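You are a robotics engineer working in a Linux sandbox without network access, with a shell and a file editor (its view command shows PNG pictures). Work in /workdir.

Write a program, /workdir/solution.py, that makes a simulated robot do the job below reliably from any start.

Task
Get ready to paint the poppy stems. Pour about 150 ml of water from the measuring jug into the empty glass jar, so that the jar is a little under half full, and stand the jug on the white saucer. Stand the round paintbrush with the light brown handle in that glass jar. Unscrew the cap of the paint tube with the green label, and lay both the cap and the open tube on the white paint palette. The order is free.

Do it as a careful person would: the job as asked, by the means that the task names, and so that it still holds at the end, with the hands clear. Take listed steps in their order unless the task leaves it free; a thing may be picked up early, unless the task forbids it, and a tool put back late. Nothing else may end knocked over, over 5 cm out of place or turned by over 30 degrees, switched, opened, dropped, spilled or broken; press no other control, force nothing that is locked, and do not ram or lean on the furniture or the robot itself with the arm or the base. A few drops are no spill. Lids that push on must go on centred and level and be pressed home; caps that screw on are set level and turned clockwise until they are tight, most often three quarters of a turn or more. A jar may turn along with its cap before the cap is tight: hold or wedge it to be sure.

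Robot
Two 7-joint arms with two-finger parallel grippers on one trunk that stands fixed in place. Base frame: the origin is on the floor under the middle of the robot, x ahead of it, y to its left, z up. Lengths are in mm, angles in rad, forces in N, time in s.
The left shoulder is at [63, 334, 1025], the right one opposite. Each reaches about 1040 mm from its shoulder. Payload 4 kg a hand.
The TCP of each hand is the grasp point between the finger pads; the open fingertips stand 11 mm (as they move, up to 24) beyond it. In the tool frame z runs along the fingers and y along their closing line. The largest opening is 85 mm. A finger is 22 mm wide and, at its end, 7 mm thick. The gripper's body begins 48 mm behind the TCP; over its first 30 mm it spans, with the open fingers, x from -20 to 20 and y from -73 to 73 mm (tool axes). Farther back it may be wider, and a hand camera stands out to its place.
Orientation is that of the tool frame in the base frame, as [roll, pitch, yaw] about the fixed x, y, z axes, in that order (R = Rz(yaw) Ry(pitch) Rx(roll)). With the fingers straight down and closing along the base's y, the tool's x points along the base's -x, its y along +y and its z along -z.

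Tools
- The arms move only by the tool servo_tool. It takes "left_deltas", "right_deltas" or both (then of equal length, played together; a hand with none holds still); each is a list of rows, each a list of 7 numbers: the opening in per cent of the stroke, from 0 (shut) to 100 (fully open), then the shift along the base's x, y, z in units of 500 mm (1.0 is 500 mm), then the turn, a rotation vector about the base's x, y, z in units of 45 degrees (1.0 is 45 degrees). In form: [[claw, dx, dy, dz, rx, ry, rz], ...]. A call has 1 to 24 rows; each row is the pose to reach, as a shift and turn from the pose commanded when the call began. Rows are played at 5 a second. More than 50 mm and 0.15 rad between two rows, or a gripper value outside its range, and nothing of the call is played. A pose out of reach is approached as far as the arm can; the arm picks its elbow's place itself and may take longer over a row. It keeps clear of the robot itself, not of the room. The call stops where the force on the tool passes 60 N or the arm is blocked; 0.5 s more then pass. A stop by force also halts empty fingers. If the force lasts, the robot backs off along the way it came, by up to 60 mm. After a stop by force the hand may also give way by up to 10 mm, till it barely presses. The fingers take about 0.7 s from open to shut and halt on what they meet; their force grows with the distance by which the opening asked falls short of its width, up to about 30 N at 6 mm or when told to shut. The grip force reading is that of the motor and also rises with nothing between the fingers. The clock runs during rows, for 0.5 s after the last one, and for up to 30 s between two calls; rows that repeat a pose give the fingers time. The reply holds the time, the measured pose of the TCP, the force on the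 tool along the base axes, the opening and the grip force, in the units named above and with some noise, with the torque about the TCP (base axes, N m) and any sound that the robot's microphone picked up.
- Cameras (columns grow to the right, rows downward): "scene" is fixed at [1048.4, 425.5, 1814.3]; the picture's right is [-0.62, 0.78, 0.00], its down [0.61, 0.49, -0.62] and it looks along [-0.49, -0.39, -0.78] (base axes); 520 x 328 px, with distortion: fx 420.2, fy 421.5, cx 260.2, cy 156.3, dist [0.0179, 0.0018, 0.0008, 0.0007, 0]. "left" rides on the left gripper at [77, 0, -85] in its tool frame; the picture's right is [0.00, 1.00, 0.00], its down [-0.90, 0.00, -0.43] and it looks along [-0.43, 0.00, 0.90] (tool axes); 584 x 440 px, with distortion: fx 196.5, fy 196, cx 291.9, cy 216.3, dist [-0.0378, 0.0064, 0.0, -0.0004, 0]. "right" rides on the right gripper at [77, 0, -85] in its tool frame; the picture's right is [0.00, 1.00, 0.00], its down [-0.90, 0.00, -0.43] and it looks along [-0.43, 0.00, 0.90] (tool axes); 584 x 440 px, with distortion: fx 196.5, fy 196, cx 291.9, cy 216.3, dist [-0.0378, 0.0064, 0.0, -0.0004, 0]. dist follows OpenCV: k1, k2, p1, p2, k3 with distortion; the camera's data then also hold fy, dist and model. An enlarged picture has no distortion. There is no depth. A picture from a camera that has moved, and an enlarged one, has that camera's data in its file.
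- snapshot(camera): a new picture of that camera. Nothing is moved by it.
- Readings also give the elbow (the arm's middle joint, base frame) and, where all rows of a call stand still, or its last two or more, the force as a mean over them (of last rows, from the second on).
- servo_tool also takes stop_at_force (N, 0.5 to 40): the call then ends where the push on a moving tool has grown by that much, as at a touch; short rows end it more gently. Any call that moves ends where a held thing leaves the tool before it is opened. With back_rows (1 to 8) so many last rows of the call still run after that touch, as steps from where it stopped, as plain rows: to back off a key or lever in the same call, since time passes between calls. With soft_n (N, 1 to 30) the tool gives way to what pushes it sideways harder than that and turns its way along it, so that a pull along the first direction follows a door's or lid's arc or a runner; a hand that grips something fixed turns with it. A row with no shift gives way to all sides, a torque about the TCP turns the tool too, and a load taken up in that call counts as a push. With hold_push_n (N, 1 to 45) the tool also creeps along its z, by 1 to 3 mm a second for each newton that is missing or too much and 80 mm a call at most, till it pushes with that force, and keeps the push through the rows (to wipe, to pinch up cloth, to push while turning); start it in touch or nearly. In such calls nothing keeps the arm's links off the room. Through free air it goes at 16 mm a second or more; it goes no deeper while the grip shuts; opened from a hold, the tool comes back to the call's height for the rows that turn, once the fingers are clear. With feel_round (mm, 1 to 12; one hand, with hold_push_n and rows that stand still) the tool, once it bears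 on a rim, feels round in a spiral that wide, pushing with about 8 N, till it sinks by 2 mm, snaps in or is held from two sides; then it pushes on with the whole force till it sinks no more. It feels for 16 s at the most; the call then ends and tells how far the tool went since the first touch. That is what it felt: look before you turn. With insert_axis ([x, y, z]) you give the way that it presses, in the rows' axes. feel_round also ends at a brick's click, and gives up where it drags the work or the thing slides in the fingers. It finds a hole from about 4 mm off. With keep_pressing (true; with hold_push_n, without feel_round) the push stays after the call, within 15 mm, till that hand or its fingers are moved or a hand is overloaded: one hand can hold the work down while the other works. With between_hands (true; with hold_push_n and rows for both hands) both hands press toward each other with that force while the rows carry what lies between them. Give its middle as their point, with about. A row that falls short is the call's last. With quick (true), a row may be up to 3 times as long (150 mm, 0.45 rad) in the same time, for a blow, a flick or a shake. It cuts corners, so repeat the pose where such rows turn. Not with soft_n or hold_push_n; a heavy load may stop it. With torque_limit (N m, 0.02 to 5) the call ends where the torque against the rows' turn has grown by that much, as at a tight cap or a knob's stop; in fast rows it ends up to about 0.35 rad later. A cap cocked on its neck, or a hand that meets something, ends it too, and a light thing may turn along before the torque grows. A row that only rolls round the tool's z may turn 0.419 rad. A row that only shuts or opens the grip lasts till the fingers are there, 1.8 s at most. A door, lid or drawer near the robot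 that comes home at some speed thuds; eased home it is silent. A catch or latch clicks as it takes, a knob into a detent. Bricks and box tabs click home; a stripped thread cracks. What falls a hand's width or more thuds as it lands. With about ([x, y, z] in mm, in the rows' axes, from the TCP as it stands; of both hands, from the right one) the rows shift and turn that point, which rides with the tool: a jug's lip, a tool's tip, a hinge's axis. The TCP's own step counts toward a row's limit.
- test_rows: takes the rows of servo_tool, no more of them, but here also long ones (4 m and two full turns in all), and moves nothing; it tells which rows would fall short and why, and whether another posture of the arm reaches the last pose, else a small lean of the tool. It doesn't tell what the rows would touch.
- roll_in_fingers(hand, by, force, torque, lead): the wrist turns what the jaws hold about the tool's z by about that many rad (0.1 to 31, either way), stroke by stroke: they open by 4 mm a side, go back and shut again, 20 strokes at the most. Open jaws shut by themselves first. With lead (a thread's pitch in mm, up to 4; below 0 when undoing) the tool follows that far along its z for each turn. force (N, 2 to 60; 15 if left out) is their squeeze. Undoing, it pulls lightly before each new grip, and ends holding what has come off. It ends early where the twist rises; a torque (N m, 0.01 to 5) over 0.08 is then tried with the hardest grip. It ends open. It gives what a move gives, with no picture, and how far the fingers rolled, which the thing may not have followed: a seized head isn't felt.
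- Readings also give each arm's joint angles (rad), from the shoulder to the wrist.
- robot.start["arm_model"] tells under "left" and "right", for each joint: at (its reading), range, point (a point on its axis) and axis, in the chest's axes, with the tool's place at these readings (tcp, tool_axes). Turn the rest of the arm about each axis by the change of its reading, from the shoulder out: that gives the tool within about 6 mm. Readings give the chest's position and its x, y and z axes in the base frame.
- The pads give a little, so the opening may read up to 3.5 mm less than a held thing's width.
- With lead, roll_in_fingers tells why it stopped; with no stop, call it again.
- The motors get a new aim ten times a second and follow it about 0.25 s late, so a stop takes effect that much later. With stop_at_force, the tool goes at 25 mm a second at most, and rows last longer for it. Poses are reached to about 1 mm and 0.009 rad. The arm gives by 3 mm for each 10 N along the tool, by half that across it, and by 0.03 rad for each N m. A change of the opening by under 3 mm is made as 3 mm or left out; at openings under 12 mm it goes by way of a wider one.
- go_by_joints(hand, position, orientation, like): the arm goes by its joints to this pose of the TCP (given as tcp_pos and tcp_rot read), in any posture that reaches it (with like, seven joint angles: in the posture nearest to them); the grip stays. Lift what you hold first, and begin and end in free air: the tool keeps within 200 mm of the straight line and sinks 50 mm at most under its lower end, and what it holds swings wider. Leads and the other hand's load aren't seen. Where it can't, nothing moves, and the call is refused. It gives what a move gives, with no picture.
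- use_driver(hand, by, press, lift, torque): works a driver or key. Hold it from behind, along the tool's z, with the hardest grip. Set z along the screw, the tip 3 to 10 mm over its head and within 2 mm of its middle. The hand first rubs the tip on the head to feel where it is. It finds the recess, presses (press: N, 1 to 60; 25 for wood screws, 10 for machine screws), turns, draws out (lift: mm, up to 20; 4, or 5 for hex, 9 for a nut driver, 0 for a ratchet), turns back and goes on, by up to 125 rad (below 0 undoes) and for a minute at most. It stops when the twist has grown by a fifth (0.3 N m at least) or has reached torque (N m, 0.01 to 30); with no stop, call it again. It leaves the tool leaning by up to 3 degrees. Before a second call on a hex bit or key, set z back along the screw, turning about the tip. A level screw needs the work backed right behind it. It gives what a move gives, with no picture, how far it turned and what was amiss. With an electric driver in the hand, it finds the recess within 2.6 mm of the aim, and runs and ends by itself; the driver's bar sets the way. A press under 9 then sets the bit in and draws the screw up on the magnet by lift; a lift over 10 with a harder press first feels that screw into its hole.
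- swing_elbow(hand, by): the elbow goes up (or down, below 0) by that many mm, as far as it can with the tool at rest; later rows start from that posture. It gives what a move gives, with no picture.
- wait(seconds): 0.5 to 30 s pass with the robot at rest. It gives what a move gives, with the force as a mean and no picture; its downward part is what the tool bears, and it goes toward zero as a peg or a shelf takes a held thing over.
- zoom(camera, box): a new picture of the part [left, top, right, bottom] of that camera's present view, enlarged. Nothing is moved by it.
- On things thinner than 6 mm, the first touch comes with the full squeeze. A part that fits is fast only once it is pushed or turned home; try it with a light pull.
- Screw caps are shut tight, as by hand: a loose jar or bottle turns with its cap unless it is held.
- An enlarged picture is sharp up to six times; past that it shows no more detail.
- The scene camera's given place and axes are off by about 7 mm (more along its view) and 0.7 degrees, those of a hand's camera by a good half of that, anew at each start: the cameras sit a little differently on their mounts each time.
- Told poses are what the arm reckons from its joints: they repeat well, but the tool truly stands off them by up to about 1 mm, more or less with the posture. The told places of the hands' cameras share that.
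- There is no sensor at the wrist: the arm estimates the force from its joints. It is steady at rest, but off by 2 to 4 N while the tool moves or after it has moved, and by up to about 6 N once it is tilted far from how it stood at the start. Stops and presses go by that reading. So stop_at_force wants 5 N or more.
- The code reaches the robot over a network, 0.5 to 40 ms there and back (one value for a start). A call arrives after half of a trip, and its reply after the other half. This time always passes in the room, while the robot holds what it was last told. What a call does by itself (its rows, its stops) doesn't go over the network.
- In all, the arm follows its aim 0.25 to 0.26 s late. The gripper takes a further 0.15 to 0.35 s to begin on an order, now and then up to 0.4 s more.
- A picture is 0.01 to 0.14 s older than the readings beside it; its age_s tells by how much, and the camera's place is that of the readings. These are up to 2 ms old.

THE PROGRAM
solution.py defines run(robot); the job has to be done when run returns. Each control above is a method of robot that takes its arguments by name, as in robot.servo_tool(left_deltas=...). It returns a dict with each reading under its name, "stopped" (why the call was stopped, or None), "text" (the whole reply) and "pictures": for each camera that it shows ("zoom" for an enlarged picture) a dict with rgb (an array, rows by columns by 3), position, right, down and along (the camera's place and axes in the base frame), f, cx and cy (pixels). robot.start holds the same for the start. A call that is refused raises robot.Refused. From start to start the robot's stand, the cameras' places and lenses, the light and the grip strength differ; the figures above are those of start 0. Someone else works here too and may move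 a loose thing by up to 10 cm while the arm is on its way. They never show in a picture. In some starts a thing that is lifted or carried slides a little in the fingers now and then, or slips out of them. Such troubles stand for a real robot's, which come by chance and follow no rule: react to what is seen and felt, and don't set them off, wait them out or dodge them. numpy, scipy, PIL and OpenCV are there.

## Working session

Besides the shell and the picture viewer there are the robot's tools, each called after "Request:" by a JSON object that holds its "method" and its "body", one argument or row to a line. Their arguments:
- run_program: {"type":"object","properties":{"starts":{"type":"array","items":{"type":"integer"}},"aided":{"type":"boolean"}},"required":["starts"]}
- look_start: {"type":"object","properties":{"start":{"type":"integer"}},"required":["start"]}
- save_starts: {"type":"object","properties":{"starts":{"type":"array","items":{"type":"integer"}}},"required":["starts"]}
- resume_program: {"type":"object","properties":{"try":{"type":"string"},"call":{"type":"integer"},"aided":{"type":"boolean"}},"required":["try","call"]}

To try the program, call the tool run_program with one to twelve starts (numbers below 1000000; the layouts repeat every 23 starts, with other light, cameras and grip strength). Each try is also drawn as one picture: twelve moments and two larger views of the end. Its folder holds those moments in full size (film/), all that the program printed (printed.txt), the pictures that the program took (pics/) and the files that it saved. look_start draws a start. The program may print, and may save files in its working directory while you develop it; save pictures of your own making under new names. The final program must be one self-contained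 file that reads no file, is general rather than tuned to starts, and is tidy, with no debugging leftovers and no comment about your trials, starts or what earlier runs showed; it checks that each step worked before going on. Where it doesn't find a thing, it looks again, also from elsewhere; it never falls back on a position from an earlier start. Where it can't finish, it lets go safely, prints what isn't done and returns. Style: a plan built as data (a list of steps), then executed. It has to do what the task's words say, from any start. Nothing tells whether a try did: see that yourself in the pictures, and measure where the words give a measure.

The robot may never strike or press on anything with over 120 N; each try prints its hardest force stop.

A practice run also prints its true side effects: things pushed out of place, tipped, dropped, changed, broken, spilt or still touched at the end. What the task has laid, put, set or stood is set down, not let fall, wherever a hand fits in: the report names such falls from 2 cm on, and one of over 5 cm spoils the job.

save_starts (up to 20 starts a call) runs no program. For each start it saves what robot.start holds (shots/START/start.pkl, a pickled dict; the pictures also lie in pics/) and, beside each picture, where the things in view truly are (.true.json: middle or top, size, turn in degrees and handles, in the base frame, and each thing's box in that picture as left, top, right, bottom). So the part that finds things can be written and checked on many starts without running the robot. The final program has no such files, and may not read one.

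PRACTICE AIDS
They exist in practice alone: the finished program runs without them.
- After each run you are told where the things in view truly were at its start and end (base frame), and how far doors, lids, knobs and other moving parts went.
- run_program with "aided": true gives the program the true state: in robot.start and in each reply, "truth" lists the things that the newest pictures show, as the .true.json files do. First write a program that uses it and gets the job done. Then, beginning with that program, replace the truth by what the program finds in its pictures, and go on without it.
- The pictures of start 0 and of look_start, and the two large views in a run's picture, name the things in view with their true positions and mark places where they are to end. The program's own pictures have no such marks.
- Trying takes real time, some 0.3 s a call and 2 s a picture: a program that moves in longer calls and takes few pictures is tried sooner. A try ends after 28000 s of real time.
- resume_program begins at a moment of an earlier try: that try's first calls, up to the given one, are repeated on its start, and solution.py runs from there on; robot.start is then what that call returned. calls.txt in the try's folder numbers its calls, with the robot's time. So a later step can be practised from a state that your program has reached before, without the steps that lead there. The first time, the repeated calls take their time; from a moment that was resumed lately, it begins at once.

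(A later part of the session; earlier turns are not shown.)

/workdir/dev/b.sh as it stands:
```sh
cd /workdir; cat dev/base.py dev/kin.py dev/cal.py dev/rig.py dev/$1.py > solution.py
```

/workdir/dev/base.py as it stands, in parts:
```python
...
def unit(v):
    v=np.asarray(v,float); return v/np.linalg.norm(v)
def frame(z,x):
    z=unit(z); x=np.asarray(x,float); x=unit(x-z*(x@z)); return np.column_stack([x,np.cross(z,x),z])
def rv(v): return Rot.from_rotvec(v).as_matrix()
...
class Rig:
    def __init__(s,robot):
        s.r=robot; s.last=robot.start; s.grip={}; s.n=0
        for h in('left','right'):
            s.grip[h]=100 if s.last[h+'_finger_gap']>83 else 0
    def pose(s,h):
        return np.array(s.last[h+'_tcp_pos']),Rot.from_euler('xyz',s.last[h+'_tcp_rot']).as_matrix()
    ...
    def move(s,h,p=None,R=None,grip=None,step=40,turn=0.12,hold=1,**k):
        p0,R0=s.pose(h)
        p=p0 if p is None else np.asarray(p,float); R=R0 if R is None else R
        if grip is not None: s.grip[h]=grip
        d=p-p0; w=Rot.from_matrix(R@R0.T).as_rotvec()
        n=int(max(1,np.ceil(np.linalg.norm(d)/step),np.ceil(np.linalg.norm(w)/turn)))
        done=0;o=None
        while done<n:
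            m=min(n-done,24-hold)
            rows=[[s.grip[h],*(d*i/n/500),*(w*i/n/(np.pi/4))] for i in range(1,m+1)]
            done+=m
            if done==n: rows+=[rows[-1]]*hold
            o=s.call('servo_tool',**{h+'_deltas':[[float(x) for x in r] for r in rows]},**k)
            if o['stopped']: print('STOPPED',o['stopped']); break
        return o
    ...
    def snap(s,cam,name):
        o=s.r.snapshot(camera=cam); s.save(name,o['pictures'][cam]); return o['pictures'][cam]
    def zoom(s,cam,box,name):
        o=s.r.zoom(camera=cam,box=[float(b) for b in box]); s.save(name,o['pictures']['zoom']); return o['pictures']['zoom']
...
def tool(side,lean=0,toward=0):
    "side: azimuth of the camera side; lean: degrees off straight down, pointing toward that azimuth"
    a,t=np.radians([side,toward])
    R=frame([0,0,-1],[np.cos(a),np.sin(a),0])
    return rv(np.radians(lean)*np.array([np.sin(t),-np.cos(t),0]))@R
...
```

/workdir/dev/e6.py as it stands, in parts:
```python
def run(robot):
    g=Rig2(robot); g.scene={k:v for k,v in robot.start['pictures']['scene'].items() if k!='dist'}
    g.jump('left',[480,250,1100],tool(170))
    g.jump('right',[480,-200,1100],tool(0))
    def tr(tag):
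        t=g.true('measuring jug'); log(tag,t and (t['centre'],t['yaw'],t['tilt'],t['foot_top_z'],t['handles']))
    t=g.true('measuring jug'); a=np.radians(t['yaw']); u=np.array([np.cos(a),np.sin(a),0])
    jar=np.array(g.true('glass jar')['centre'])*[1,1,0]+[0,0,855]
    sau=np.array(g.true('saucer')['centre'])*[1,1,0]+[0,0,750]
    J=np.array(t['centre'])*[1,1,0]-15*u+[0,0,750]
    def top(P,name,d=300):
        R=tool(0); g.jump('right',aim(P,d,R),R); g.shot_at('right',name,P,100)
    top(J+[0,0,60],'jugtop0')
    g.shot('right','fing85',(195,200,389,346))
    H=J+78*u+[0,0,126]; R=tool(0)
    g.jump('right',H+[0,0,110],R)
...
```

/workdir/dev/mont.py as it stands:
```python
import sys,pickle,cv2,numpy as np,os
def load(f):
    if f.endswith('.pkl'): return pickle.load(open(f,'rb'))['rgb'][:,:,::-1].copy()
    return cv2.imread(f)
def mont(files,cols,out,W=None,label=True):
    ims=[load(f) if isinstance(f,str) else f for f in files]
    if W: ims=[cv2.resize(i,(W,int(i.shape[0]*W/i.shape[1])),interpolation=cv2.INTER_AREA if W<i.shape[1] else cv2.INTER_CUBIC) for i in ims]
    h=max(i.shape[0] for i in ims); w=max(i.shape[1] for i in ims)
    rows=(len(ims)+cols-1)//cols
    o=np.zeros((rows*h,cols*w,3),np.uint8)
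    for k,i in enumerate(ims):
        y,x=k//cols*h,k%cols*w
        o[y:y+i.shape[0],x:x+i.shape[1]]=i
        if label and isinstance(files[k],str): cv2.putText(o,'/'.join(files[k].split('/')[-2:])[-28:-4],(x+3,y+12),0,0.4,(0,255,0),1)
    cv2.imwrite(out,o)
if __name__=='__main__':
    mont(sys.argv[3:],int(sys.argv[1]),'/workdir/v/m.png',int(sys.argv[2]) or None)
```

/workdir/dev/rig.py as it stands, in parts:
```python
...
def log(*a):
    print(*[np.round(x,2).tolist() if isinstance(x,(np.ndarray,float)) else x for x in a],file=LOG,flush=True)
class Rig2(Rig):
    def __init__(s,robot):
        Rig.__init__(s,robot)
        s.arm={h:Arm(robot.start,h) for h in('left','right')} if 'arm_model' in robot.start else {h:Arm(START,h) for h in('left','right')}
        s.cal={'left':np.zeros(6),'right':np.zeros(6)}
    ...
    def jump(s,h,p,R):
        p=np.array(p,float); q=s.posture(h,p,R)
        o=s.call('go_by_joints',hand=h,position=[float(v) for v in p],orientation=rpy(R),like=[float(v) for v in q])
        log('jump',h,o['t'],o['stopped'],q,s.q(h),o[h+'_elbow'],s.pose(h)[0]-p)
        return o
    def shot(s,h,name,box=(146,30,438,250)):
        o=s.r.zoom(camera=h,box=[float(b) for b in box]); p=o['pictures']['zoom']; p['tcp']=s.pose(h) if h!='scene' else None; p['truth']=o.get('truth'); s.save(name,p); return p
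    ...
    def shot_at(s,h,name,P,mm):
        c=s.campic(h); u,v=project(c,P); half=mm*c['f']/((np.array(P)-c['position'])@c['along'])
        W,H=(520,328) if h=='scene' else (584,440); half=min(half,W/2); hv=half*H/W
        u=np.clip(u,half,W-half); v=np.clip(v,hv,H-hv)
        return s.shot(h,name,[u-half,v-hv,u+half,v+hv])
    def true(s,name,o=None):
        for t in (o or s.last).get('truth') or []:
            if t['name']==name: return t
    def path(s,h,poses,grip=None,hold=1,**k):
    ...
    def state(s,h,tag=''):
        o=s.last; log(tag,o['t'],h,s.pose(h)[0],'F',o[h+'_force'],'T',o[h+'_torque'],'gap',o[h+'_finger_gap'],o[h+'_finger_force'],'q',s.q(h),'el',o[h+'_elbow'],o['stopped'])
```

View /workdir/v/m.png

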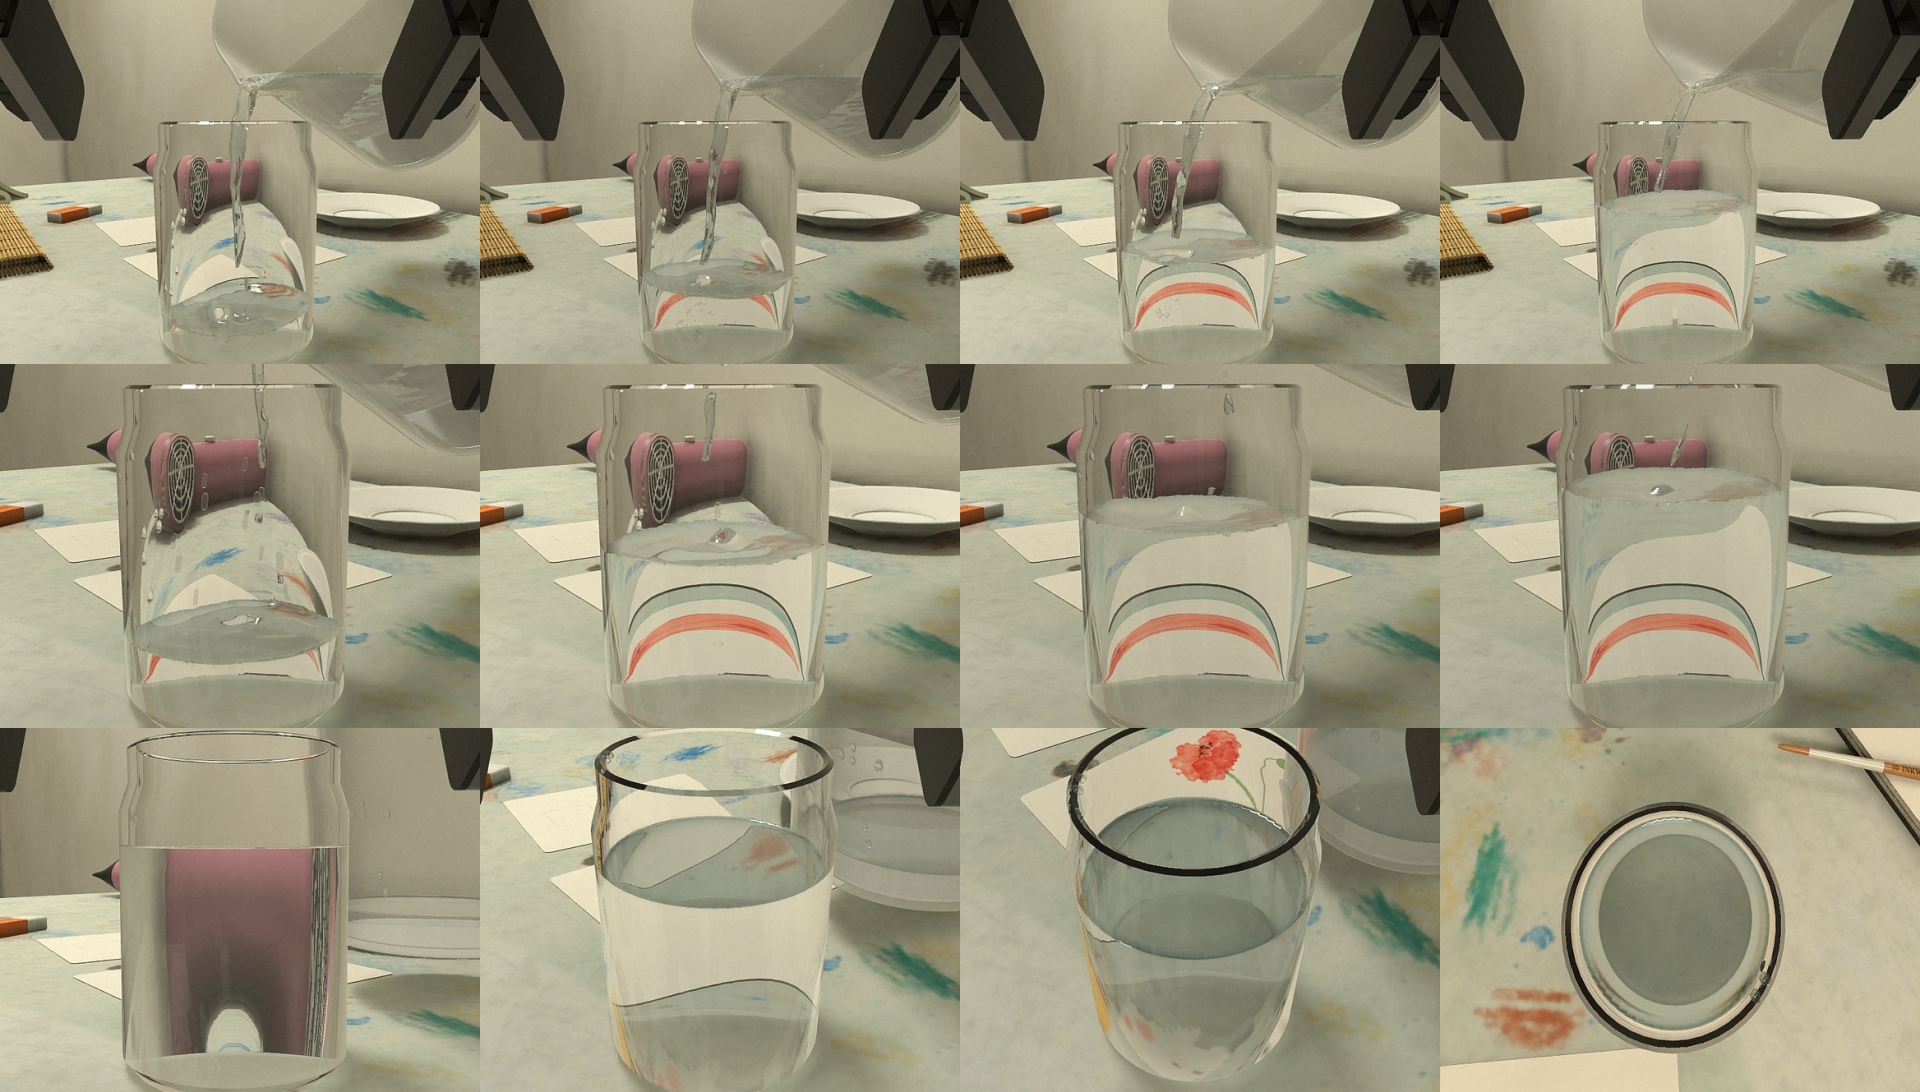

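```bash
cd /workdir && cat > dev/e7.py <<'EOF'
Z=np.array([0,0,1.])
def hv(deg): a=np.radians(deg); return np.array([np.cos(a),np.sin(a),0])
def az(v): return np.degrees(np.arctan2(v[1],v[0]))
def run(robot):
    g=Rig2(robot); g.scene={k:v for k,v in robot.start['pictures']['scene'].items() if k!='dist'}
    NAMES=['measuring jug','glass jar','saucer','round paintbrush','sap green paint tube','paint palette','tube cap']
    known={}
    def upd(o):
        for t in o.get('truth') or []:
            n=t['name']
            if n=='tube cap' and np.linalg.norm(np.array(t['centre'])-known.get(n,known.get(NAMES[4],t))['centre'])>60 and t['centre'][0]>700: continue
            if n in NAMES:
                if n in known and n not in busy and np.linalg.norm(np.array(t['centre'])-known[n]['centre'])>4: log('MOVED',o.get('t'),n,known[n]['centre'],known[n]['yaw'],'->',t['centre'],t['yaw'],'tcp',g.pose('left')[0],g.pose('right')[0])
                known[n]=t
    busy=set(); upd(robot.start)
    call=g.call
    def call2(name,**k):
        o=call(name,**k); upd(o); return o
    g.call=call2
    def see(cam='scene'): upd(robot.snapshot(camera=cam))
    def C(n): return np.array(known[n]['centre'])
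    def inhand(tag,n,h='right'):
        p,R=g.pose(h); t=known[n]; log('IN',tag,g.last['t'],n,np.round(R.T@(C(n)-p)),t['yaw'],t['tilt'],'z',t['centre'][2],'gap',g.last[h+'_finger_gap'],g.last[h+'_finger_force'])
    g.jump('left',[480,250,1100],tool(120))
    g.jump('right',[480,-200,1100],tool(0)); see()
    # jug
    n='measuring jug'; pos=None
    for it in range(3):
        u=hv(known[n]['yaw']); J=C(n)*[1,1,0]-15*u+750*Z
        H=J+77.5*u+126*Z; R=tool(az(u)+90)
        if pos is not None and np.linalg.norm(H-pos)<3: break
        pos=H; g.jump('right',H+110*Z,R); g.move('right',H+60*Z,R,grip=75)
    g.move('right',H,R,step=15,stop_at_force=12); busy.add(n)
    g.move('right',H,R,grip=0,hold=5); inhand('shut',n)
    RJ=frame([0,0,1],-u); hp=RJ.T@(H-J); hR=RJ.T@R; LIP=np.array([71.,0,145])
    def at(tilt,phi=100):
        jar=C('glass jar')*[1,1,0]+855*Z
        Q=rv([0,0,np.radians(phi)])@rv([0,np.radians(tilt),0])
        lip=jar+hv(phi)*np.interp(tilt,[0,30,48],[-60,-30,-8])+[0,0,np.interp(tilt,[0,30,48,60],[70,45,25,16])]
        return lip+Q@(hp-LIP),Q@hR
    g.move('right',H+[0,0,30],R,step=8); inhand('lift',n)
    g.move('right',*at(0),step=15,turn=.05); inhand('at',n)
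    g.path('right',[at(t) for t in np.arange(2,50.1,2)]); inhand('50',n)
    g.path('right',[at(x) for x in np.arange(50.5,63.1,.5)]); g.call('wait',seconds=3); inhand('63',n)
    g.path('right',[at(t) for t in np.arange(62,-.1,-2)]); inhand('back',n)
    P=C('saucer')*[1,1,0]+760*Z+hp
    g.move('right',P+[0,0,30],hR,step=15,turn=.07); inhand('over',n); P=C('saucer')*[1,1,0]+760*Z+hp
    g.move('right',P+[0,0,30],hR)
    g.move('right',P-[0,0,8],hR,step=5,stop_at_force=7); inhand('down',n)
    g.move('right',grip=75,hold=5); g.move('right',P+[0,0,100],hR)
    # tube
    n='sap green paint tube'; pos=None; see()
    for it in range(3):
        d=hv(known[n]['yaw']+90); R=tool(az(d)+180,15,az(d)); G=C(n)*[1,1,0]+13*d+758*Z
        if pos is not None and np.linalg.norm(G-pos)<3: break
        pos=G; g.jump('right',G+130*Z,R); g.move('right',G-R[:,2]*60,R,grip=45); see('right')
    busy|={n,'tube cap'}
    g.move('right',G-R[:,2]*12,R,step=8,stop_at_force=6); g.state('right','tubedown')
    if g.last['stopped']: g.move('right',g.pose('right')[0]+2.5*Z,R)
    g.move('right',grip=0,hold=6); inhand('shut',n); p,R=g.pose('right')
    ax=R.T@unit(d+0.05*Z); cap=R.T@(C(n)+39*d+2*Z-p)
    g.move('right',p+40*Z,R,step=10); inhand('lift',n); g.snap('right','tubeheld')
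    g.move('right',p+160*Z,R,step=25); inhand('lift2',n)
    R=tool(-90,50,90); M=np.array([520,0,950.]); g.jump('right',M,R); see('right'); inhand('shown',n)
    p,R=g.pose('right'); a=R@ax; K=p+R@cap; log('cap',K,C('tube cap'))
    RL=frame(-a,[0,-1,1]); g.jump('left',K+a*90,RL); g.move('left',K+a*50,RL,grip=35); g.shot('left','capview',(195,150,389,296))
    upd(robot.zoom(camera='left',box=[195,150,389,296])); K=C('tube cap')
    g.move('left',K+a*19,RL,step=6,stop_at_force=8); g.state('left','oncap'); g.shot('left','oncap',(195,200,389,346))
    o=g.call('roll_in_fingers',hand='left',by=-14,force=15,lead=-1.5); log(o['text'].replace('\n',' | ')[-600:]); g.grip['left']=0
    g.state('left','rolled'); g.shot('left','rolled',(195,200,389,346)); inhand('rolled',n); inhand('rolled','tube cap','left')
    p,RL=g.pose('left'); g.move('left',p+a*50,RL,step=6); g.shot('left','off',(195,150,389,296)); inhand('off','tube cap','left');  inhand('off',n)
    g.move('left',p+a*120,RL)
    B=C('paint palette')*[1,1,0]+760*Z; T=B+[45,0,0]
    g.jump('left',T+120*Z,tool(90)); see('left'); inhand('over','tube cap','left'); T=C('paint palette')*[1,1,0]+760*Z+[45,0,0]
    g.move('left',T+45*Z,tool(90)); g.move('left',T+20*Z,tool(90),step=5,stop_at_force=6); g.state('left','capdown'); inhand('down','tube cap','left')
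    g.move('left',g.pose('left')[0]+1.5*Z,tool(90)); g.move('left',grip=30,hold=4); g.move('left',T+100*Z,tool(90)); g.snap('left','capleft')
    g.jump('left',[450,450,1100],tool(90))
    R=tool(-125,15,55); T=C('paint palette')*[1,1,0]+760*Z+[-20,-45,0]
    g.jump('right',T+120*Z,R); see('right'); inhand('over',n)
    g.move('right',T+45*Z,R); g.move('right',T+15*Z,R,step=5,stop_at_force=6); g.state('right','tubedown'); inhand('down',n)
    g.move('right',g.pose('right')[0]+1.5*Z,R); g.move('right',grip=40,hold=4); g.move('right',T+120*Z,R); g.snap('right','tubeleft')
    # brush
    n='round paintbrush'; pos=None; see()
    for it in range(3):
        d=hv(known[n]['yaw']-90); R=tool(az(d)+180); G=C(n)-60*d
        if pos is not None and np.linalg.norm(G-pos)<3: break
        pos=G; g.jump('right',G+160*Z,R); g.move('right',G+70*Z,R,grip=28); see('right')
    busy.add(n)
    g.move('right',G+16*Z,R,step=8,stop_at_force=6); g.state('right','brushdown')
    g.move('right',grip=0,hold=6); inhand('shut',n); p,R=g.pose('right')
    g.move('right',p+40*Z,R,step=10); inhand('lift',n); g.snap('right','brushheld')
    g.move('right',p+270*Z,R,step=30); see(); inhand('lift2',n)
    R=tool(-60,63,-60); b=-R[:,0]; tip=np.array([-142,0,16.])
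    def foot(): return C('glass jar')*[1,1,0]-hv(-60)*28+756*Z
    g.jump('right',foot()-b*150-R@tip,R); inhand('over',n)
    g.move('right',foot()-b*150-R@tip,R)
    g.move('right',foot()-b*20-R@tip,R,step=15); inhand('in',n)
    g.move('right',foot()-b*1-R@tip,R,step=4,stop_at_force=5); inhand('bottom',n); g.shot_at('scene','brushin',C('glass jar')+40*Z,130)
    g.move('right',grip=30,hold=5); g.move('right',g.pose('right')[0]-R[:,2]*70,R,step=15); g.shot_at('scene','brushend',C('glass jar')+40*Z,130)
    g.jump('right',[480,-200,1100],tool(0)); see()
    for n in NAMES: log('END',n,known[n]['centre'],known[n]['yaw'],known[n]['tilt'],known[n]['foot_top_z'])
EOF
sed -i "s/if o\['stopped'\]: print('STOPPED',o\['stopped'\]); break/if o['stopped']: log('STOPPED',o['stopped'][:110]); break/" dev/base.py
bash dev/b.sh e7
```

```text
(no output)
```

Request:
{"method": "run_program", "body": {
  "starts": [3],
  "aided": true
}}

```text
start 3: the program ran to its end; ended at 218 s after 82 calls; force stops 0; side effects: jug tipped; tube green broken; spilled 285 ml or g; saucer was pushed out of place; something was spilt; picture: runs/011_start3/film.png
truly, at the start (base frame, mm): measuring jug middle [580.0, -295.0, 822.0], turned -90.0 degrees; glass jar middle [640.0, -160.0, 802.0], turned -90.0 degrees; saucer middle [780.0, -410.0, 760.0], turned -90.0 degrees; round paintbrush middle [578.0, -26.0, 769.0], turned 168.0 degrees; sap green paint tube middle [511.0, -143.0, 757.0], turned 1.0 degrees; paint palette middle [517.0, 366.0, 765.0], turned -84.0 degrees; poppy page middle [589.0, 69.0, 765.0], turned to -0.0 degrees (shut 0.0, open 160.0); sketchbook middle [583.0, 80.0, 761.0], turned -61.0 degrees; tube cap middle [510.0, -104.0,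 759.0], turned 1.0 degrees; palette lid middle [516.0, 362.0, 754.0], turned -84.0 degrees
truly, at the end (base frame, mm): measuring jug middle [734.0, -405.0, 810.0], turned -140.0 degrees; glass jar middle [640.0, -160.0, 802.0], turned -90.0 degrees; saucer middle [814.0, -481.0, 760.0], turned -88.0 degrees; round paintbrush middle [644.0, -169.0, 825.0], turned -148.0 degrees; sap green paint tube middle [488.0, 307.0, 768.0], turned -35.0 degrees; paint palette middle [518.0, 365.0, 765.0], turned -84.0 degrees; palette lid middle [516.0, 362.0, 754.0], turned -84.0 degrees; tube cap middle [563.0, 365.0, 766.0], turned -180.0 degrees; pencil sketch middle [564.0, 641.0, 750.0], its own corners [[447.0, 780.0, 751.0], [472.0, 484.0, 750.0], [681.0, 502.0, 750.0], [656.0, 798.0, 750.0]], 100% lying open; poppy study card middle [750.0, -224.0, 750.0], turned -86.0 degrees; poppy page middle [589.0, 69.0, 765.0], turned to -0.0 degrees (shut 0.0, open 160.0)
truly, parts that move: poppy page turns from 0 (shut) to 160 (open) degrees: -0 at the start, -0 to -0 on the way, -0 at the end; bamboo slats turns from 115 (shut) to 0 (open) degrees: 115.5 at the start, 115.5 to 115.5 on the way, 115.5 at the end; bamboo slats turns from 30 (shut) to 0 (open) degrees: -0 at the start, -0 to -0 on the way, -0 at the end; bamboo slats turns from 62 (shut) to 0 (open) degrees: 62.3 at the start, 62.3 to 62.3 on the way, 62.3 at the end; bamboo slats turns from 30 (shut) to 0 (open) degrees: 2.3 at the start, 2.3 to 2.3 on the way, 2.3 at the end; bamboo slats turns from 30 (shut) to 0 (open) degrees: 0 at the start, 0 to 0 on the way, 0 at the end
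```

```bash
cd /workdir; d=$(ls -d runs/*|tail -1); grep -v jump $d/log.txt | sed 's/ q \[.*\] / /; s/\.0\b//g' | cut -c1-700; cd $d; python3 ../../dev/mont.py 4 420 tubeheld.pkl capview.pkl oncap.pkl rolled.pkl off.pkl tubeleft.pkl brushin.pkl brushend.pkl
```

```text
IN shut 31.6 measuring jug [-1, -62, 54] -90 0 z 823 gap 49 22
IN lift 33.3 measuring jug [-1, -61, 56] -90 1 z 849 gap 48.3 21.8
STOPPED stopped in row 8 (right hand): the held thing left the tool; the commanded pose is now the measured one
IN at 36.1 measuring jug [-2, -45, 88] -84 2 z 824 gap 5.1 20.4
IN 50 42.6 measuring jug [-2, -45, 89] -87 48 z 886 gap 5.1 21
IN 63 52.5 measuring jug [-2, -60, 77] -87 48 z 907 gap 6.1 21.5
IN back 60.2 measuring jug [-2, -43, 92] -85 1 z 823 gap 4.8 20.2
MOVED 65.4 saucer [780, -410, 760] -90 -> [805, -458, 760] -89 tcp [479.5, 250.2, 1100.4] [699.8, -404.9, 912.1]
MOVED 66.6 saucer [805, -458, 760] -89 -> [807, -464, 760] -90 tcp [479.7, 250.2, 1100.3] [701.9, -408.9, 912.3]
IN over 66.6 measuring jug [-36, -51, 78] 175 29 z 835 gap 4.4 19.6
MOVED 67.7 saucer [807, -464, 760] -90 -> [813, -482, 760] -89 tcp [479.8, 249.9, 1100.4] [728.4, -463.9, 911]
STOPPED stopped in row 3 (right hand): the force on the tool changed by as much as was asked; the commanded pose now l
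IN down 68.8 measuring jug [-60, -36, 74] -176 43 z 836 gap 4.1 19.2
MOVED 72.9 saucer [813, -482, 760] -89 -> [812, -479, 768] -89 tcp [479.7, 250.2, 1100.4] [729.3, -463.8, 987.5]
MOVED 77.8 saucer [812, -478, 768] -89 -> [813, -481, 760] -88 tcp [479.7, 250.1, 1100.3] [510.5, -129.7, 888.3]
STOPPED stopped in row 7 (right hand): the force on the tool changed by as much as was asked; the commanded pose now l
tubedown 81.5 right [511.2, -133.9, 774.8] F [-0.6, -0.3, 1.4] T [-0.03, -0.34, -0.12] gap 38.4 0.1 stopped in row 7 (right hand): the force on the tool changed by as much as was asked; the commanded pose now lies on the row's line, as far along as the tool got
IN shut 84.8 sap green paint tube [13, 1, 18] 1 87 z 757 gap 16 21.8
IN lift 86.3 sap green paint tube [13, 1, 18] 1 87 z 796 gap 15.6 22
IN lift2 88.1 sap green paint tube [18, 1, 17] 1 88 z 917 gap 15 21.8
IN shown 91 sap green paint tube [20, 1, 17] 0 54 z 924 gap 14.3 21.9
cap [518.13, 35.78, 952.84] [519, 31, 947]
oncap 108.3 left [519.2, 45.2, 958.3] F [-1.5, -0.1, -2.3] T [-0.44, -0.12, 0.3] gap 29.6 0 None
: [0.239, 0.6, 0.258, 1.756, -1.196, 1.211, -2.794] | left_elbow: [293.9, 278.9, 1371] | right_tcp_pos: [519.3, 2.5, 951.8] | right_tcp_rot: [-3.136, 0.869, -1.569] | right_force: [-1.1, 2.7, -0.5] | right_torque: [-0.24, -0.39, 0.02] | right_finger_gap: 14.3 | right_finger_force: 22.2 | right_joint angles: [0.073, 0.625, -0.197, 1.719, -1.03, 0.885, -1.075] | right_elbow: [304.9, -317.2, 1367.2] | chest position: [-0, 0.1, 1024.5] | chest axes: [[1, 0, 0], [0, 1, 0], [0, 0, 1]] | fingers rolled: -11.345 | strokes: 4 | stopped: it has come off its thread and is still held
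rolled 152.1 left [518.1, 52.5, 964.7] F [-2, -0.6, -1.6] T [-0.39, -0.34, 0.15] gap 12.2 21.8 it has come off its thread and is still held
IN rolled 152.1 sap green paint tube [20, 1, 18] 0 52 z 925 gap 14.3 22.2
IN rolled 152.1 tube cap [-1, -0, 17] -60 52 z 954 gap 12.2 21.8
IN off 154.6 tube cap [-1, -0, 17] -60 52 z 984 gap 12.2 21.6
IN off 154.6 sap green paint tube [20, 1, 18] 0 52 z 925 gap 14.3 21.8
IN over 161.2 tube cap [0, 1, 17] -180 0 z 863 gap 12.2 21.9
STOPPED stopped in row 6 (left hand): the force on the tool changed by as much as was asked; the commanded pose now li
capdown 164.1 left [561.9, 365.6, 785] F [0.9, 0, 1.3] T [0.03, 0.05, -0.13] gap 12.2 21.7 stopped in row 6 (left hand): the force on the tool changed by as much as was asked; the commanded pose now lies on the row's line, as far along as the tool got
IN down 164.1 tube cap [-1, 0, 17] -180 0 z 768 gap 12.2 21.7
IN over 176.9 sap green paint tube [21, -1, 17] -35 87 z 858 gap 14.3 22.2
STOPPED stopped in row 6 (right hand): the force on the tool changed by as much as was asked; the commanded pose now l
tubedown 179.8 right [497.5, 321.9, 789.4] F [-0.4, 1, 0.6] T [-0.33, -0.33, -0.17] gap 14.3 21.9 stopped in row 6 (right hand): the force on the tool changed by as much as was asked; the commanded pose now lies on the row's line, as far along as the tool got
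IN down 179.8 sap green paint tube [21, 0, 17] -35 87 z 768 gap 14.3 21.9
brushdown 191.8 right [566.1, -84.7, 785.1] F [-0.8, 0.5, 1.5] T [-0.17, -0.16, 0.1] gap 23.5 0.1 None
IN shut 194.3 round paintbrush [-60, 0, 16] 168 90 z 769 gap 4.4 18.2
IN lift 195.8 round paintbrush [-60, 1, 16] 168 90 z 809 gap 4.4 18.3
IN lift2 198.2 round paintbrush [-60, 1, 15] 168 90 z 1040 gap 4.4 18.4
IN over 202.4 round paintbrush [-61, 0, 16] -150 27 z 961 gap 4.4 18.3
IN in 205.9 round paintbrush [-62, 1, 16] -150 26 z 845 gap 4.4 18
IN bottom 207.7 round paintbrush [-61, 1, 16] -150 27 z 829 gap 4.4 18.6
END measuring jug [734, -405, 810] -140 73 [696, 924]
END glass jar [640, -160, 802] -90 0 [750, 855]
END saucer [814, -481, 760] -88 0 [750, 770]
END round paintbrush [644, -169, 825] -148 32 [753, 896]
END sap green paint tube [488, 307, 768] -35 87 [757, 778]
END paint palette [518, 365, 765] -84 0 [759, 772]
END tube cap [563, 365, 766] -180 0 [761, 771]
```

View /workdir/v/m.png

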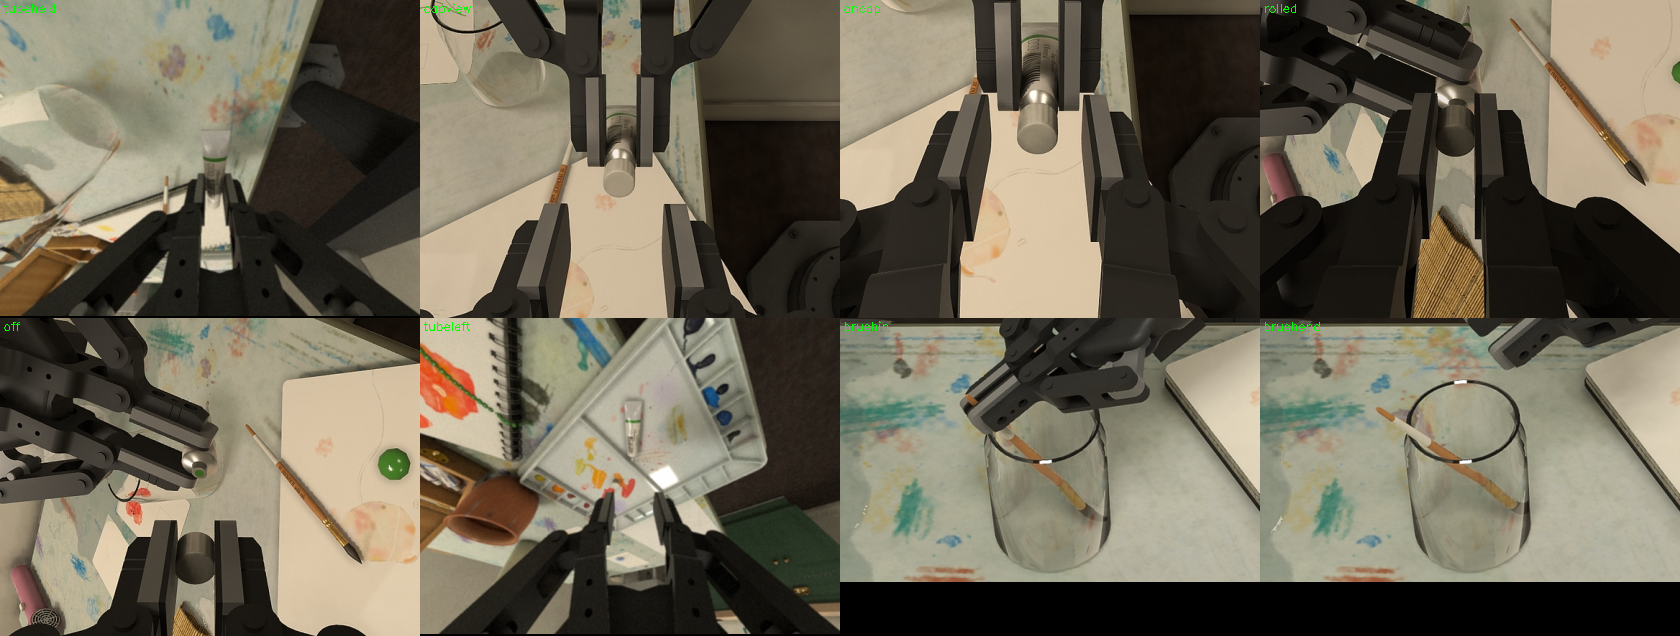

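```bash
cd /workdir && python3 - <<'EOF'
import pickle
d=pickle.load(open('shots/1/start.pkl','rb'))
open('dev/start.py','w').write('START='+repr({k:d[k] for k in('arm_model','chest axes','chest position')})+'\n')
EOF
cat > dev/b.sh <<'EOF'
cd /workdir; cat dev/base.py dev/kin.py dev/cal.py dev/start.py dev/rig.py dev/$1.py > solution.py
EOF
cat >> dev/rig.py <<'EOF'
Z=np.array([0,0,1.])
def hv(deg): a=np.radians(deg); return np.array([np.cos(a),np.sin(a),0])
def az(v): return np.degrees(np.arctan2(v[1],v[0]))
EOF
cat > dev/lg.sh <<'EOF'
d=${1:-$(ls -d /workdir/runs/*|tail -1)}; grep -v jump $d/log.txt | sed 's/ q \[.*\] / /; s/\.0\b//g; s/stopped in row.*changed by.*/TOUCH/' | cut -c1-${W:-200}
EOF
cat > dev/e8.py <<'EOF'
def run(robot):
    g=Rig2(robot); g.scene={}
    d=hv(91); R=tool(az(d)+180,15,az(d)); C=np.array([461,-193,758.])
    for s in (13,-5,-30):
        G=C+s*d
        if s==13: g.jump('right',G+130*Z,R)
        g.move('right',G-R[:,2]*50,R,grip=45)
        g.move('right',G-R[:,2]*19,R,step=8,stop_at_force=6); g.state('right','down')
        g.shot('right',f'open{s}',(195,200,389,346))
        for w in {13:(21,20,19.5,19,18.5,18,17.5),-5:(23,22,21,20,19.5,19),-30:(26,25,24.5,24,23.5,23)}[s]:
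            def grip(w,n):
                return g.call('servo_tool',right_deltas=[[w/.85,0,0,0,0,0,0]]*n)
            grip(w+6,2); o=grip(w,4); t=g.true('sap green paint tube')
            log(s,w,o['right_finger_gap'],o['right_finger_force'],t and (t['centre'],t['yaw'],t['tilt']))
        g.shot('right',f'shut{s}',(195,200,389,346))
        g.move('right',grip=45,hold=3)
EOF
bash dev/b.sh e8; tail -3 runs/010_start1/calls.txt
```

```text
69 110.1 s zoom
70 112.8 s servo_tool
71 112.9 s zoom
```

Request:
{"method": "resume_program", "body": {
  "try": "runs/010_start1",
  "call": 69,
  "aided": true
}}

```text
start 1: the program ran to its end; ended at 185 s after 54 calls; force stops 0; side effects: none; picture: runs/012_start1/film.png
truly, at the start (base frame, mm): measuring jug middle [530.0, -345.0, 822.0], turned -90.0 degrees; glass jar middle [590.0, -210.0, 802.0], turned -90.0 degrees; saucer middle [730.0, -460.0, 760.0], turned -90.0 degrees; round paintbrush middle [528.0, -76.0, 769.0], turned 168.0 degrees; sap green paint tube middle [461.0, -193.0, 757.0], turned 1.0 degrees; paint palette middle [467.0, 316.0, 765.0], turned -84.0 degrees; poppy page middle [539.0, 19.0, 765.0], turned to -0.0 degrees (shut 0.0, open 160.0); sketchbook middle [533.0, 30.0, 761.0], turned -61.0 degrees; tube cap middle [460.0, -154.0, 759.0], turned 1.0 degrees
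truly, at the end (base frame, mm): measuring jug middle [713.0, -461.0, 834.0], turned 180.0 degrees; glass jar middle [590.0, -210.0, 802.0], turned -90.0 degrees; saucer middle [730.0, -460.0, 760.0], turned -90.0 degrees; round paintbrush middle [528.0, -76.0, 769.0], turned 168.0 degrees; sap green paint tube middle [461.0, -192.0, 757.0], turned 1.0 degrees; paint palette middle [467.0, 316.0, 765.0], turned -84.0 degrees; tube cap middle [461.0, -154.0, 759.0], turned 1.0 degrees; poppy study card middle [700.0, -280.0, 750.0], turned -86.0 degrees; poppy page middle [539.0, 19.0, 765.0], turned to -0.0 degrees (shut 0.0, open 160.0); sketchbook middle [533.0, 30.0, 761.0], turned -61.0 degrees; palette lid middle [466.0, 312.0, 754.0], turned -84.0 degrees; blank watercolour card middle [830.0, -290.0, 750.0], turned -93.0 degrees; terracotta water pot middle [695.0, 230.0, 795.0], turned -90.0 degrees; deep yellow paint tube middle [757.0, 27.0, 755.0], turned -75.0 degrees; orange paint tube middle [737.0, 55.0, 754.0], turned -82.0 degrees; lemon yellow paint tube middle [752.0, 44.0, 757.0], turned -80.0 degrees
truly, parts that move: poppy page turns from 0 (shut) to 160 (open) degrees: -0 at the start, -0 to -0 on the way, -0 at the end; bamboo slats turns from 115 (shut) to 0 (open) degrees: 115.5 at the start, 115.5 to 115.5 on the way, 115.5 at the end; bamboo slats turns from 115 (shut) to 0 (open) degrees: 115.5 at the start, 115.5 to 115.5 on the way, 115.5 at the end; bamboo slats turns from 62 (shut) to 0 (open) degrees: 62.3 at the start, 62.3 to 62.3 on the way, 62.3 at the end; bamboo slats turns from 30 (shut) to 0 (open) degrees: 2.3 at the start, 2.3 to 2.3 on the way, 2.3 at the end; bamboo slats turns from 30 (shut) to 0 (open) degrees: 0 at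 the start, 0 to 0 on the way, 0 at the end
```

```bash
cd /workdir; bash dev/lg.sh; d=$(ls -d runs/*|tail -1); cd $d; python3 ../../dev/mont.py 4 420 open13.pkl shut13.pkl shut-5.pkl shut-30.pkl
```

```text
down 117.9 right [460.8, -184.4, 776.6] F [1.3, -0.9, -0.8] T [0.34, 0.11, 0.12] gap 38.1 0 None
13 21 21.1 0 ([462, -193, 757], 2, 87)
13 20 20.4 0.7 ([462, -193, 757], 2, 87)
13 19.5 20.4 1.9 ([462, -193, 757], 2, 87)
13 19 20.4 2 ([462, -192, 757], 2, 87)
13 18.5 20.4 4.2 ([462, -192, 757], 2, 87)
13 18 20.4 4.7 ([462, -192, 757], 2, 87)
13 17.5 20.4 5 ([462, -192, 757], 2, 87)
down 142.7 right [461.3, -202.7, 776.5] F [1.5, 0.5, 1.5] T [-0.04, 0.31, 0.25] gap 38.1 0 None
-5 23 22.9 0.1 ([461, -192, 757], 1, 87)
-5 22 22.6 1.5 ([461, -192, 757], 1, 87)
-5 21 22.6 1.6 ([461, -192, 757], 1, 87)
-5 20 22.6 4.1 ([461, -192, 757], 1, 87)
-5 19.5 22.6 5.1 ([461, -192, 757], 1, 87)
-5 19 22.6 7.6 ([461, -192, 757], 1, 87)
down 165.7 right [461.5, -228, 776.2] F [1.9, 0.2, 0] T [-0.1, 0.33, 0.2] gap 38.9 0 None
-30 26 25.5 0.1 ([461, -192, 757], 1, 87)
-30 25 25.2 1.2 ([461, -192, 757], 1, 87)
-30 24.5 25.2 0.2 ([461, -192, 757], 1, 87)
-30 24 24.8 1.9 ([461, -192, 757], 1, 87)
-30 23.5 24.8 2.5 ([461, -192, 757], 1, 87)
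-30 23 24.8 4.2 ([461, -192, 757], 1, 87)
```

View /workdir/v/m.png

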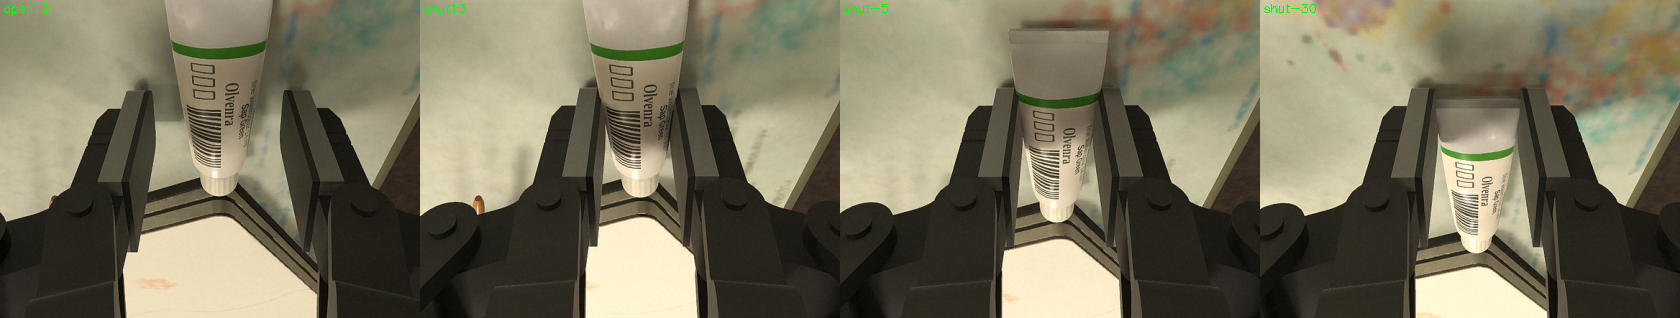

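```bash
cd /workdir && cat > dev/e9.py <<'EOF'
S,W=15,17
def run(robot):
    g=Rig2(robot); g.scene={}; n='sap green paint tube'
    def st(tag):
        t=g.true(n); p,R=g.pose('right'); o=g.last
        log(tag,o['t'],o['right_finger_gap'],o['right_finger_force'],t and (np.round(R.T@(t['centre']-p)),t['yaw'],t['tilt']),o['stopped'])
    d=hv(91); R=tool(az(d)+180,15,az(d)); C=np.array([461,-193,758.])
    G=C+S*d
    g.jump('right',G+130*Z,R)
    g.move('right',G-R[:,2]*50,R,grip=32); g.snap('right','a')
    g.move('right',G-R[:,2]*18.5,R,step=8,stop_at_force=6); st('down')
    g.move('right',grip=W/.85,hold=5); st('shut'); p,R=g.pose('right'); ax=R.T@unit(d+0.05*Z)
    g.move('right',p+40*Z,R,step=10); st('lift')
    g.move('right',p+160*Z,R,step=25); st('lift2')
    R=tool(-90,50,90); M=np.array([520,0,950.]); g.jump('right',M,R); st('shown'); g.shot('right','shown',(195,200,389,346))
    p,R=g.pose('right'); a=R@ax; K=p+R[:,2]*18.5+a*(39-S)
    RL=frame(-a,[0,-1,1]); g.jump('left',K+a*90,RL); g.move('left',K+a*50,RL,grip=35); o=g.shot('left','capview',(195,150,389,296))
    K2=np.array(g.true('tube cap',o)['centre']); log(K,K2); K=K2
    g.move('left',K+a*19,RL,step=6,stop_at_force=8); g.state('left','oncap'); g.shot('left','oncap',(195,200,389,346))
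    o=g.call('roll_in_fingers',hand='left',by=-14,force=12,lead=-1.5); log(o['text'].replace('\n',' | ')[-100:]); g.grip['left']=0
    g.state('left','rolled'); g.shot('left','rolled',(195,200,389,346)); st('rolled')
    p,RL=g.pose('left'); g.move('left',p+a*50,RL,step=6); g.shot('left','off',(195,150,389,296)); st('off')
    for w in (14,11,8):
        g.move('right',grip=w/.85,hold=5); g.call('wait',seconds=4); st(w); g.shot('left',f'w{w}',(195,150,389,296))
EOF
bash dev/b.sh e9
```

```text
(no output)
```

Request:
{"method": "resume_program", "body": {
  "try": "runs/010_start1",
  "call": 69,
  "aided": true
}}

```text
start 1: the program ran to its end; ended at 199 s after 27 calls; force stops 0; side effects: tube green broken; tube green is still touched; tube green/cap is still touched; picture: runs/013_start1/film.png
truly, at the start (base frame, mm): measuring jug middle [530.0, -345.0, 822.0], turned -90.0 degrees; glass jar middle [590.0, -210.0, 802.0], turned -90.0 degrees; saucer middle [730.0, -460.0, 760.0], turned -90.0 degrees; round paintbrush middle [528.0, -76.0, 769.0], turned 168.0 degrees; sap green paint tube middle [461.0, -193.0, 757.0], turned 1.0 degrees; paint palette middle [467.0, 316.0, 765.0], turned -84.0 degrees; poppy page middle [539.0, 19.0, 765.0], turned to -0.0 degrees (shut 0.0, open 160.0); sketchbook middle [533.0, 30.0, 761.0], turned -61.0 degrees; tube cap middle [460.0, -154.0, 759.0], turned 1.0 degrees
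truly, at the end (base frame, mm): measuring jug middle [713.0, -461.0, 834.0], turned 180.0 degrees; glass jar middle [590.0, -210.0, 802.0], turned -90.0 degrees; saucer middle [730.0, -460.0, 760.0], turned -90.0 degrees; round paintbrush middle [528.0, -76.0, 769.0], turned 168.0 degrees; sap green paint tube middle [519.0, 5.0, 929.0], turned 0.0 degrees; paint palette middle [467.0, 316.0, 765.0], turned -84.0 degrees; tube cap middle [519.0, 81.0, 989.0], turned -74.0 degrees; poppy page middle [539.0, 19.0, 765.0], turned to -0.0 degrees (shut 0.0, open 160.0); sketchbook middle [533.0, 30.0, 761.0], turned -61.0 degrees; orange paint tube middle [737.0, 55.0, 754.0], turned -82.0 degrees; violet paint tube middle [712.0, 125.0, 760.0], turned 6.0 degrees; zinc white paint tube middle [733.0, 108.0, 759.0], turned -174.0 degrees; lemon yellow paint tube middle [752.0, 44.0, 757.0], turned -80.0 degrees; terracotta water pot middle [695.0, 230.0, 795.0], turned -90.0 degrees; deep yellow paint tube middle [757.0, 27.0, 755.0], turned -75.0 degrees; mauve paint tube middle [748.0, 105.0, 767.0], turned -51.0 degrees
truly, parts that move: poppy page turns from 0 (shut) to 160 (open) degrees: -0 at the start, -0 to -0 on the way, -0 at the end
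```

```bash
cd /workdir; bash dev/lg.sh; d=$(ls -d runs/*|tail -1); cd $d; python3 ../../dev/mont.py 4 420 shown.pkl capview.pkl oncap.pkl rolled.pkl off.pkl w14.pkl w11.pkl w8.pkl
```

```text
down 118 27.4 0.1 (array([15., -0., 16.]), 1, 87) None
shut 120.1 20 5.4 (array([15., -0., 16.]), 1, 87) None
lift 121.7 20 5.7 (array([14.,  0., 16.]), 1, 87) None
lift2 123.4 20 5.4 (array([14.,  0., 17.]), 1, 87) None
shown 126.3 20 5.6 (array([15.,  0., 16.]), 0, 52) None
[520.14, 33.15, 952.37] [520, 33, 952]
oncap 133.9 left [520.3, 48.5, 964] F [1.7, -0.3, 0.4] T [-0.04, 0.19, -0.27] gap 29.2 0 None
 1]] | fingers rolled: -11.17 | strokes: 4 | stopped: it has come off its thread and is still held
rolled 177.6 left [519.6, 55.2, 969.7] F [0.7, 0.9, -2.9] T [-0.47, 0.03, -0.16] gap 12.6 26.2 it has come off its thread and is still held
rolled 177.6 20 5.8 (array([14., -1., 16.]), 0, 52) it has come off its thread and is still held
off 180.1 20 5.4 (array([14., -1., 16.]), 0, 52) None
14 186.6 19.2 12.6 (array([15., -1., 17.]), 0, 52) None
11 192.9 17.8 13.4 (array([15.,  0., 17.]), 0, 52) None
8 199.4 15.2 14.1 (array([15.,  0., 16.]), 0, 52) None
```

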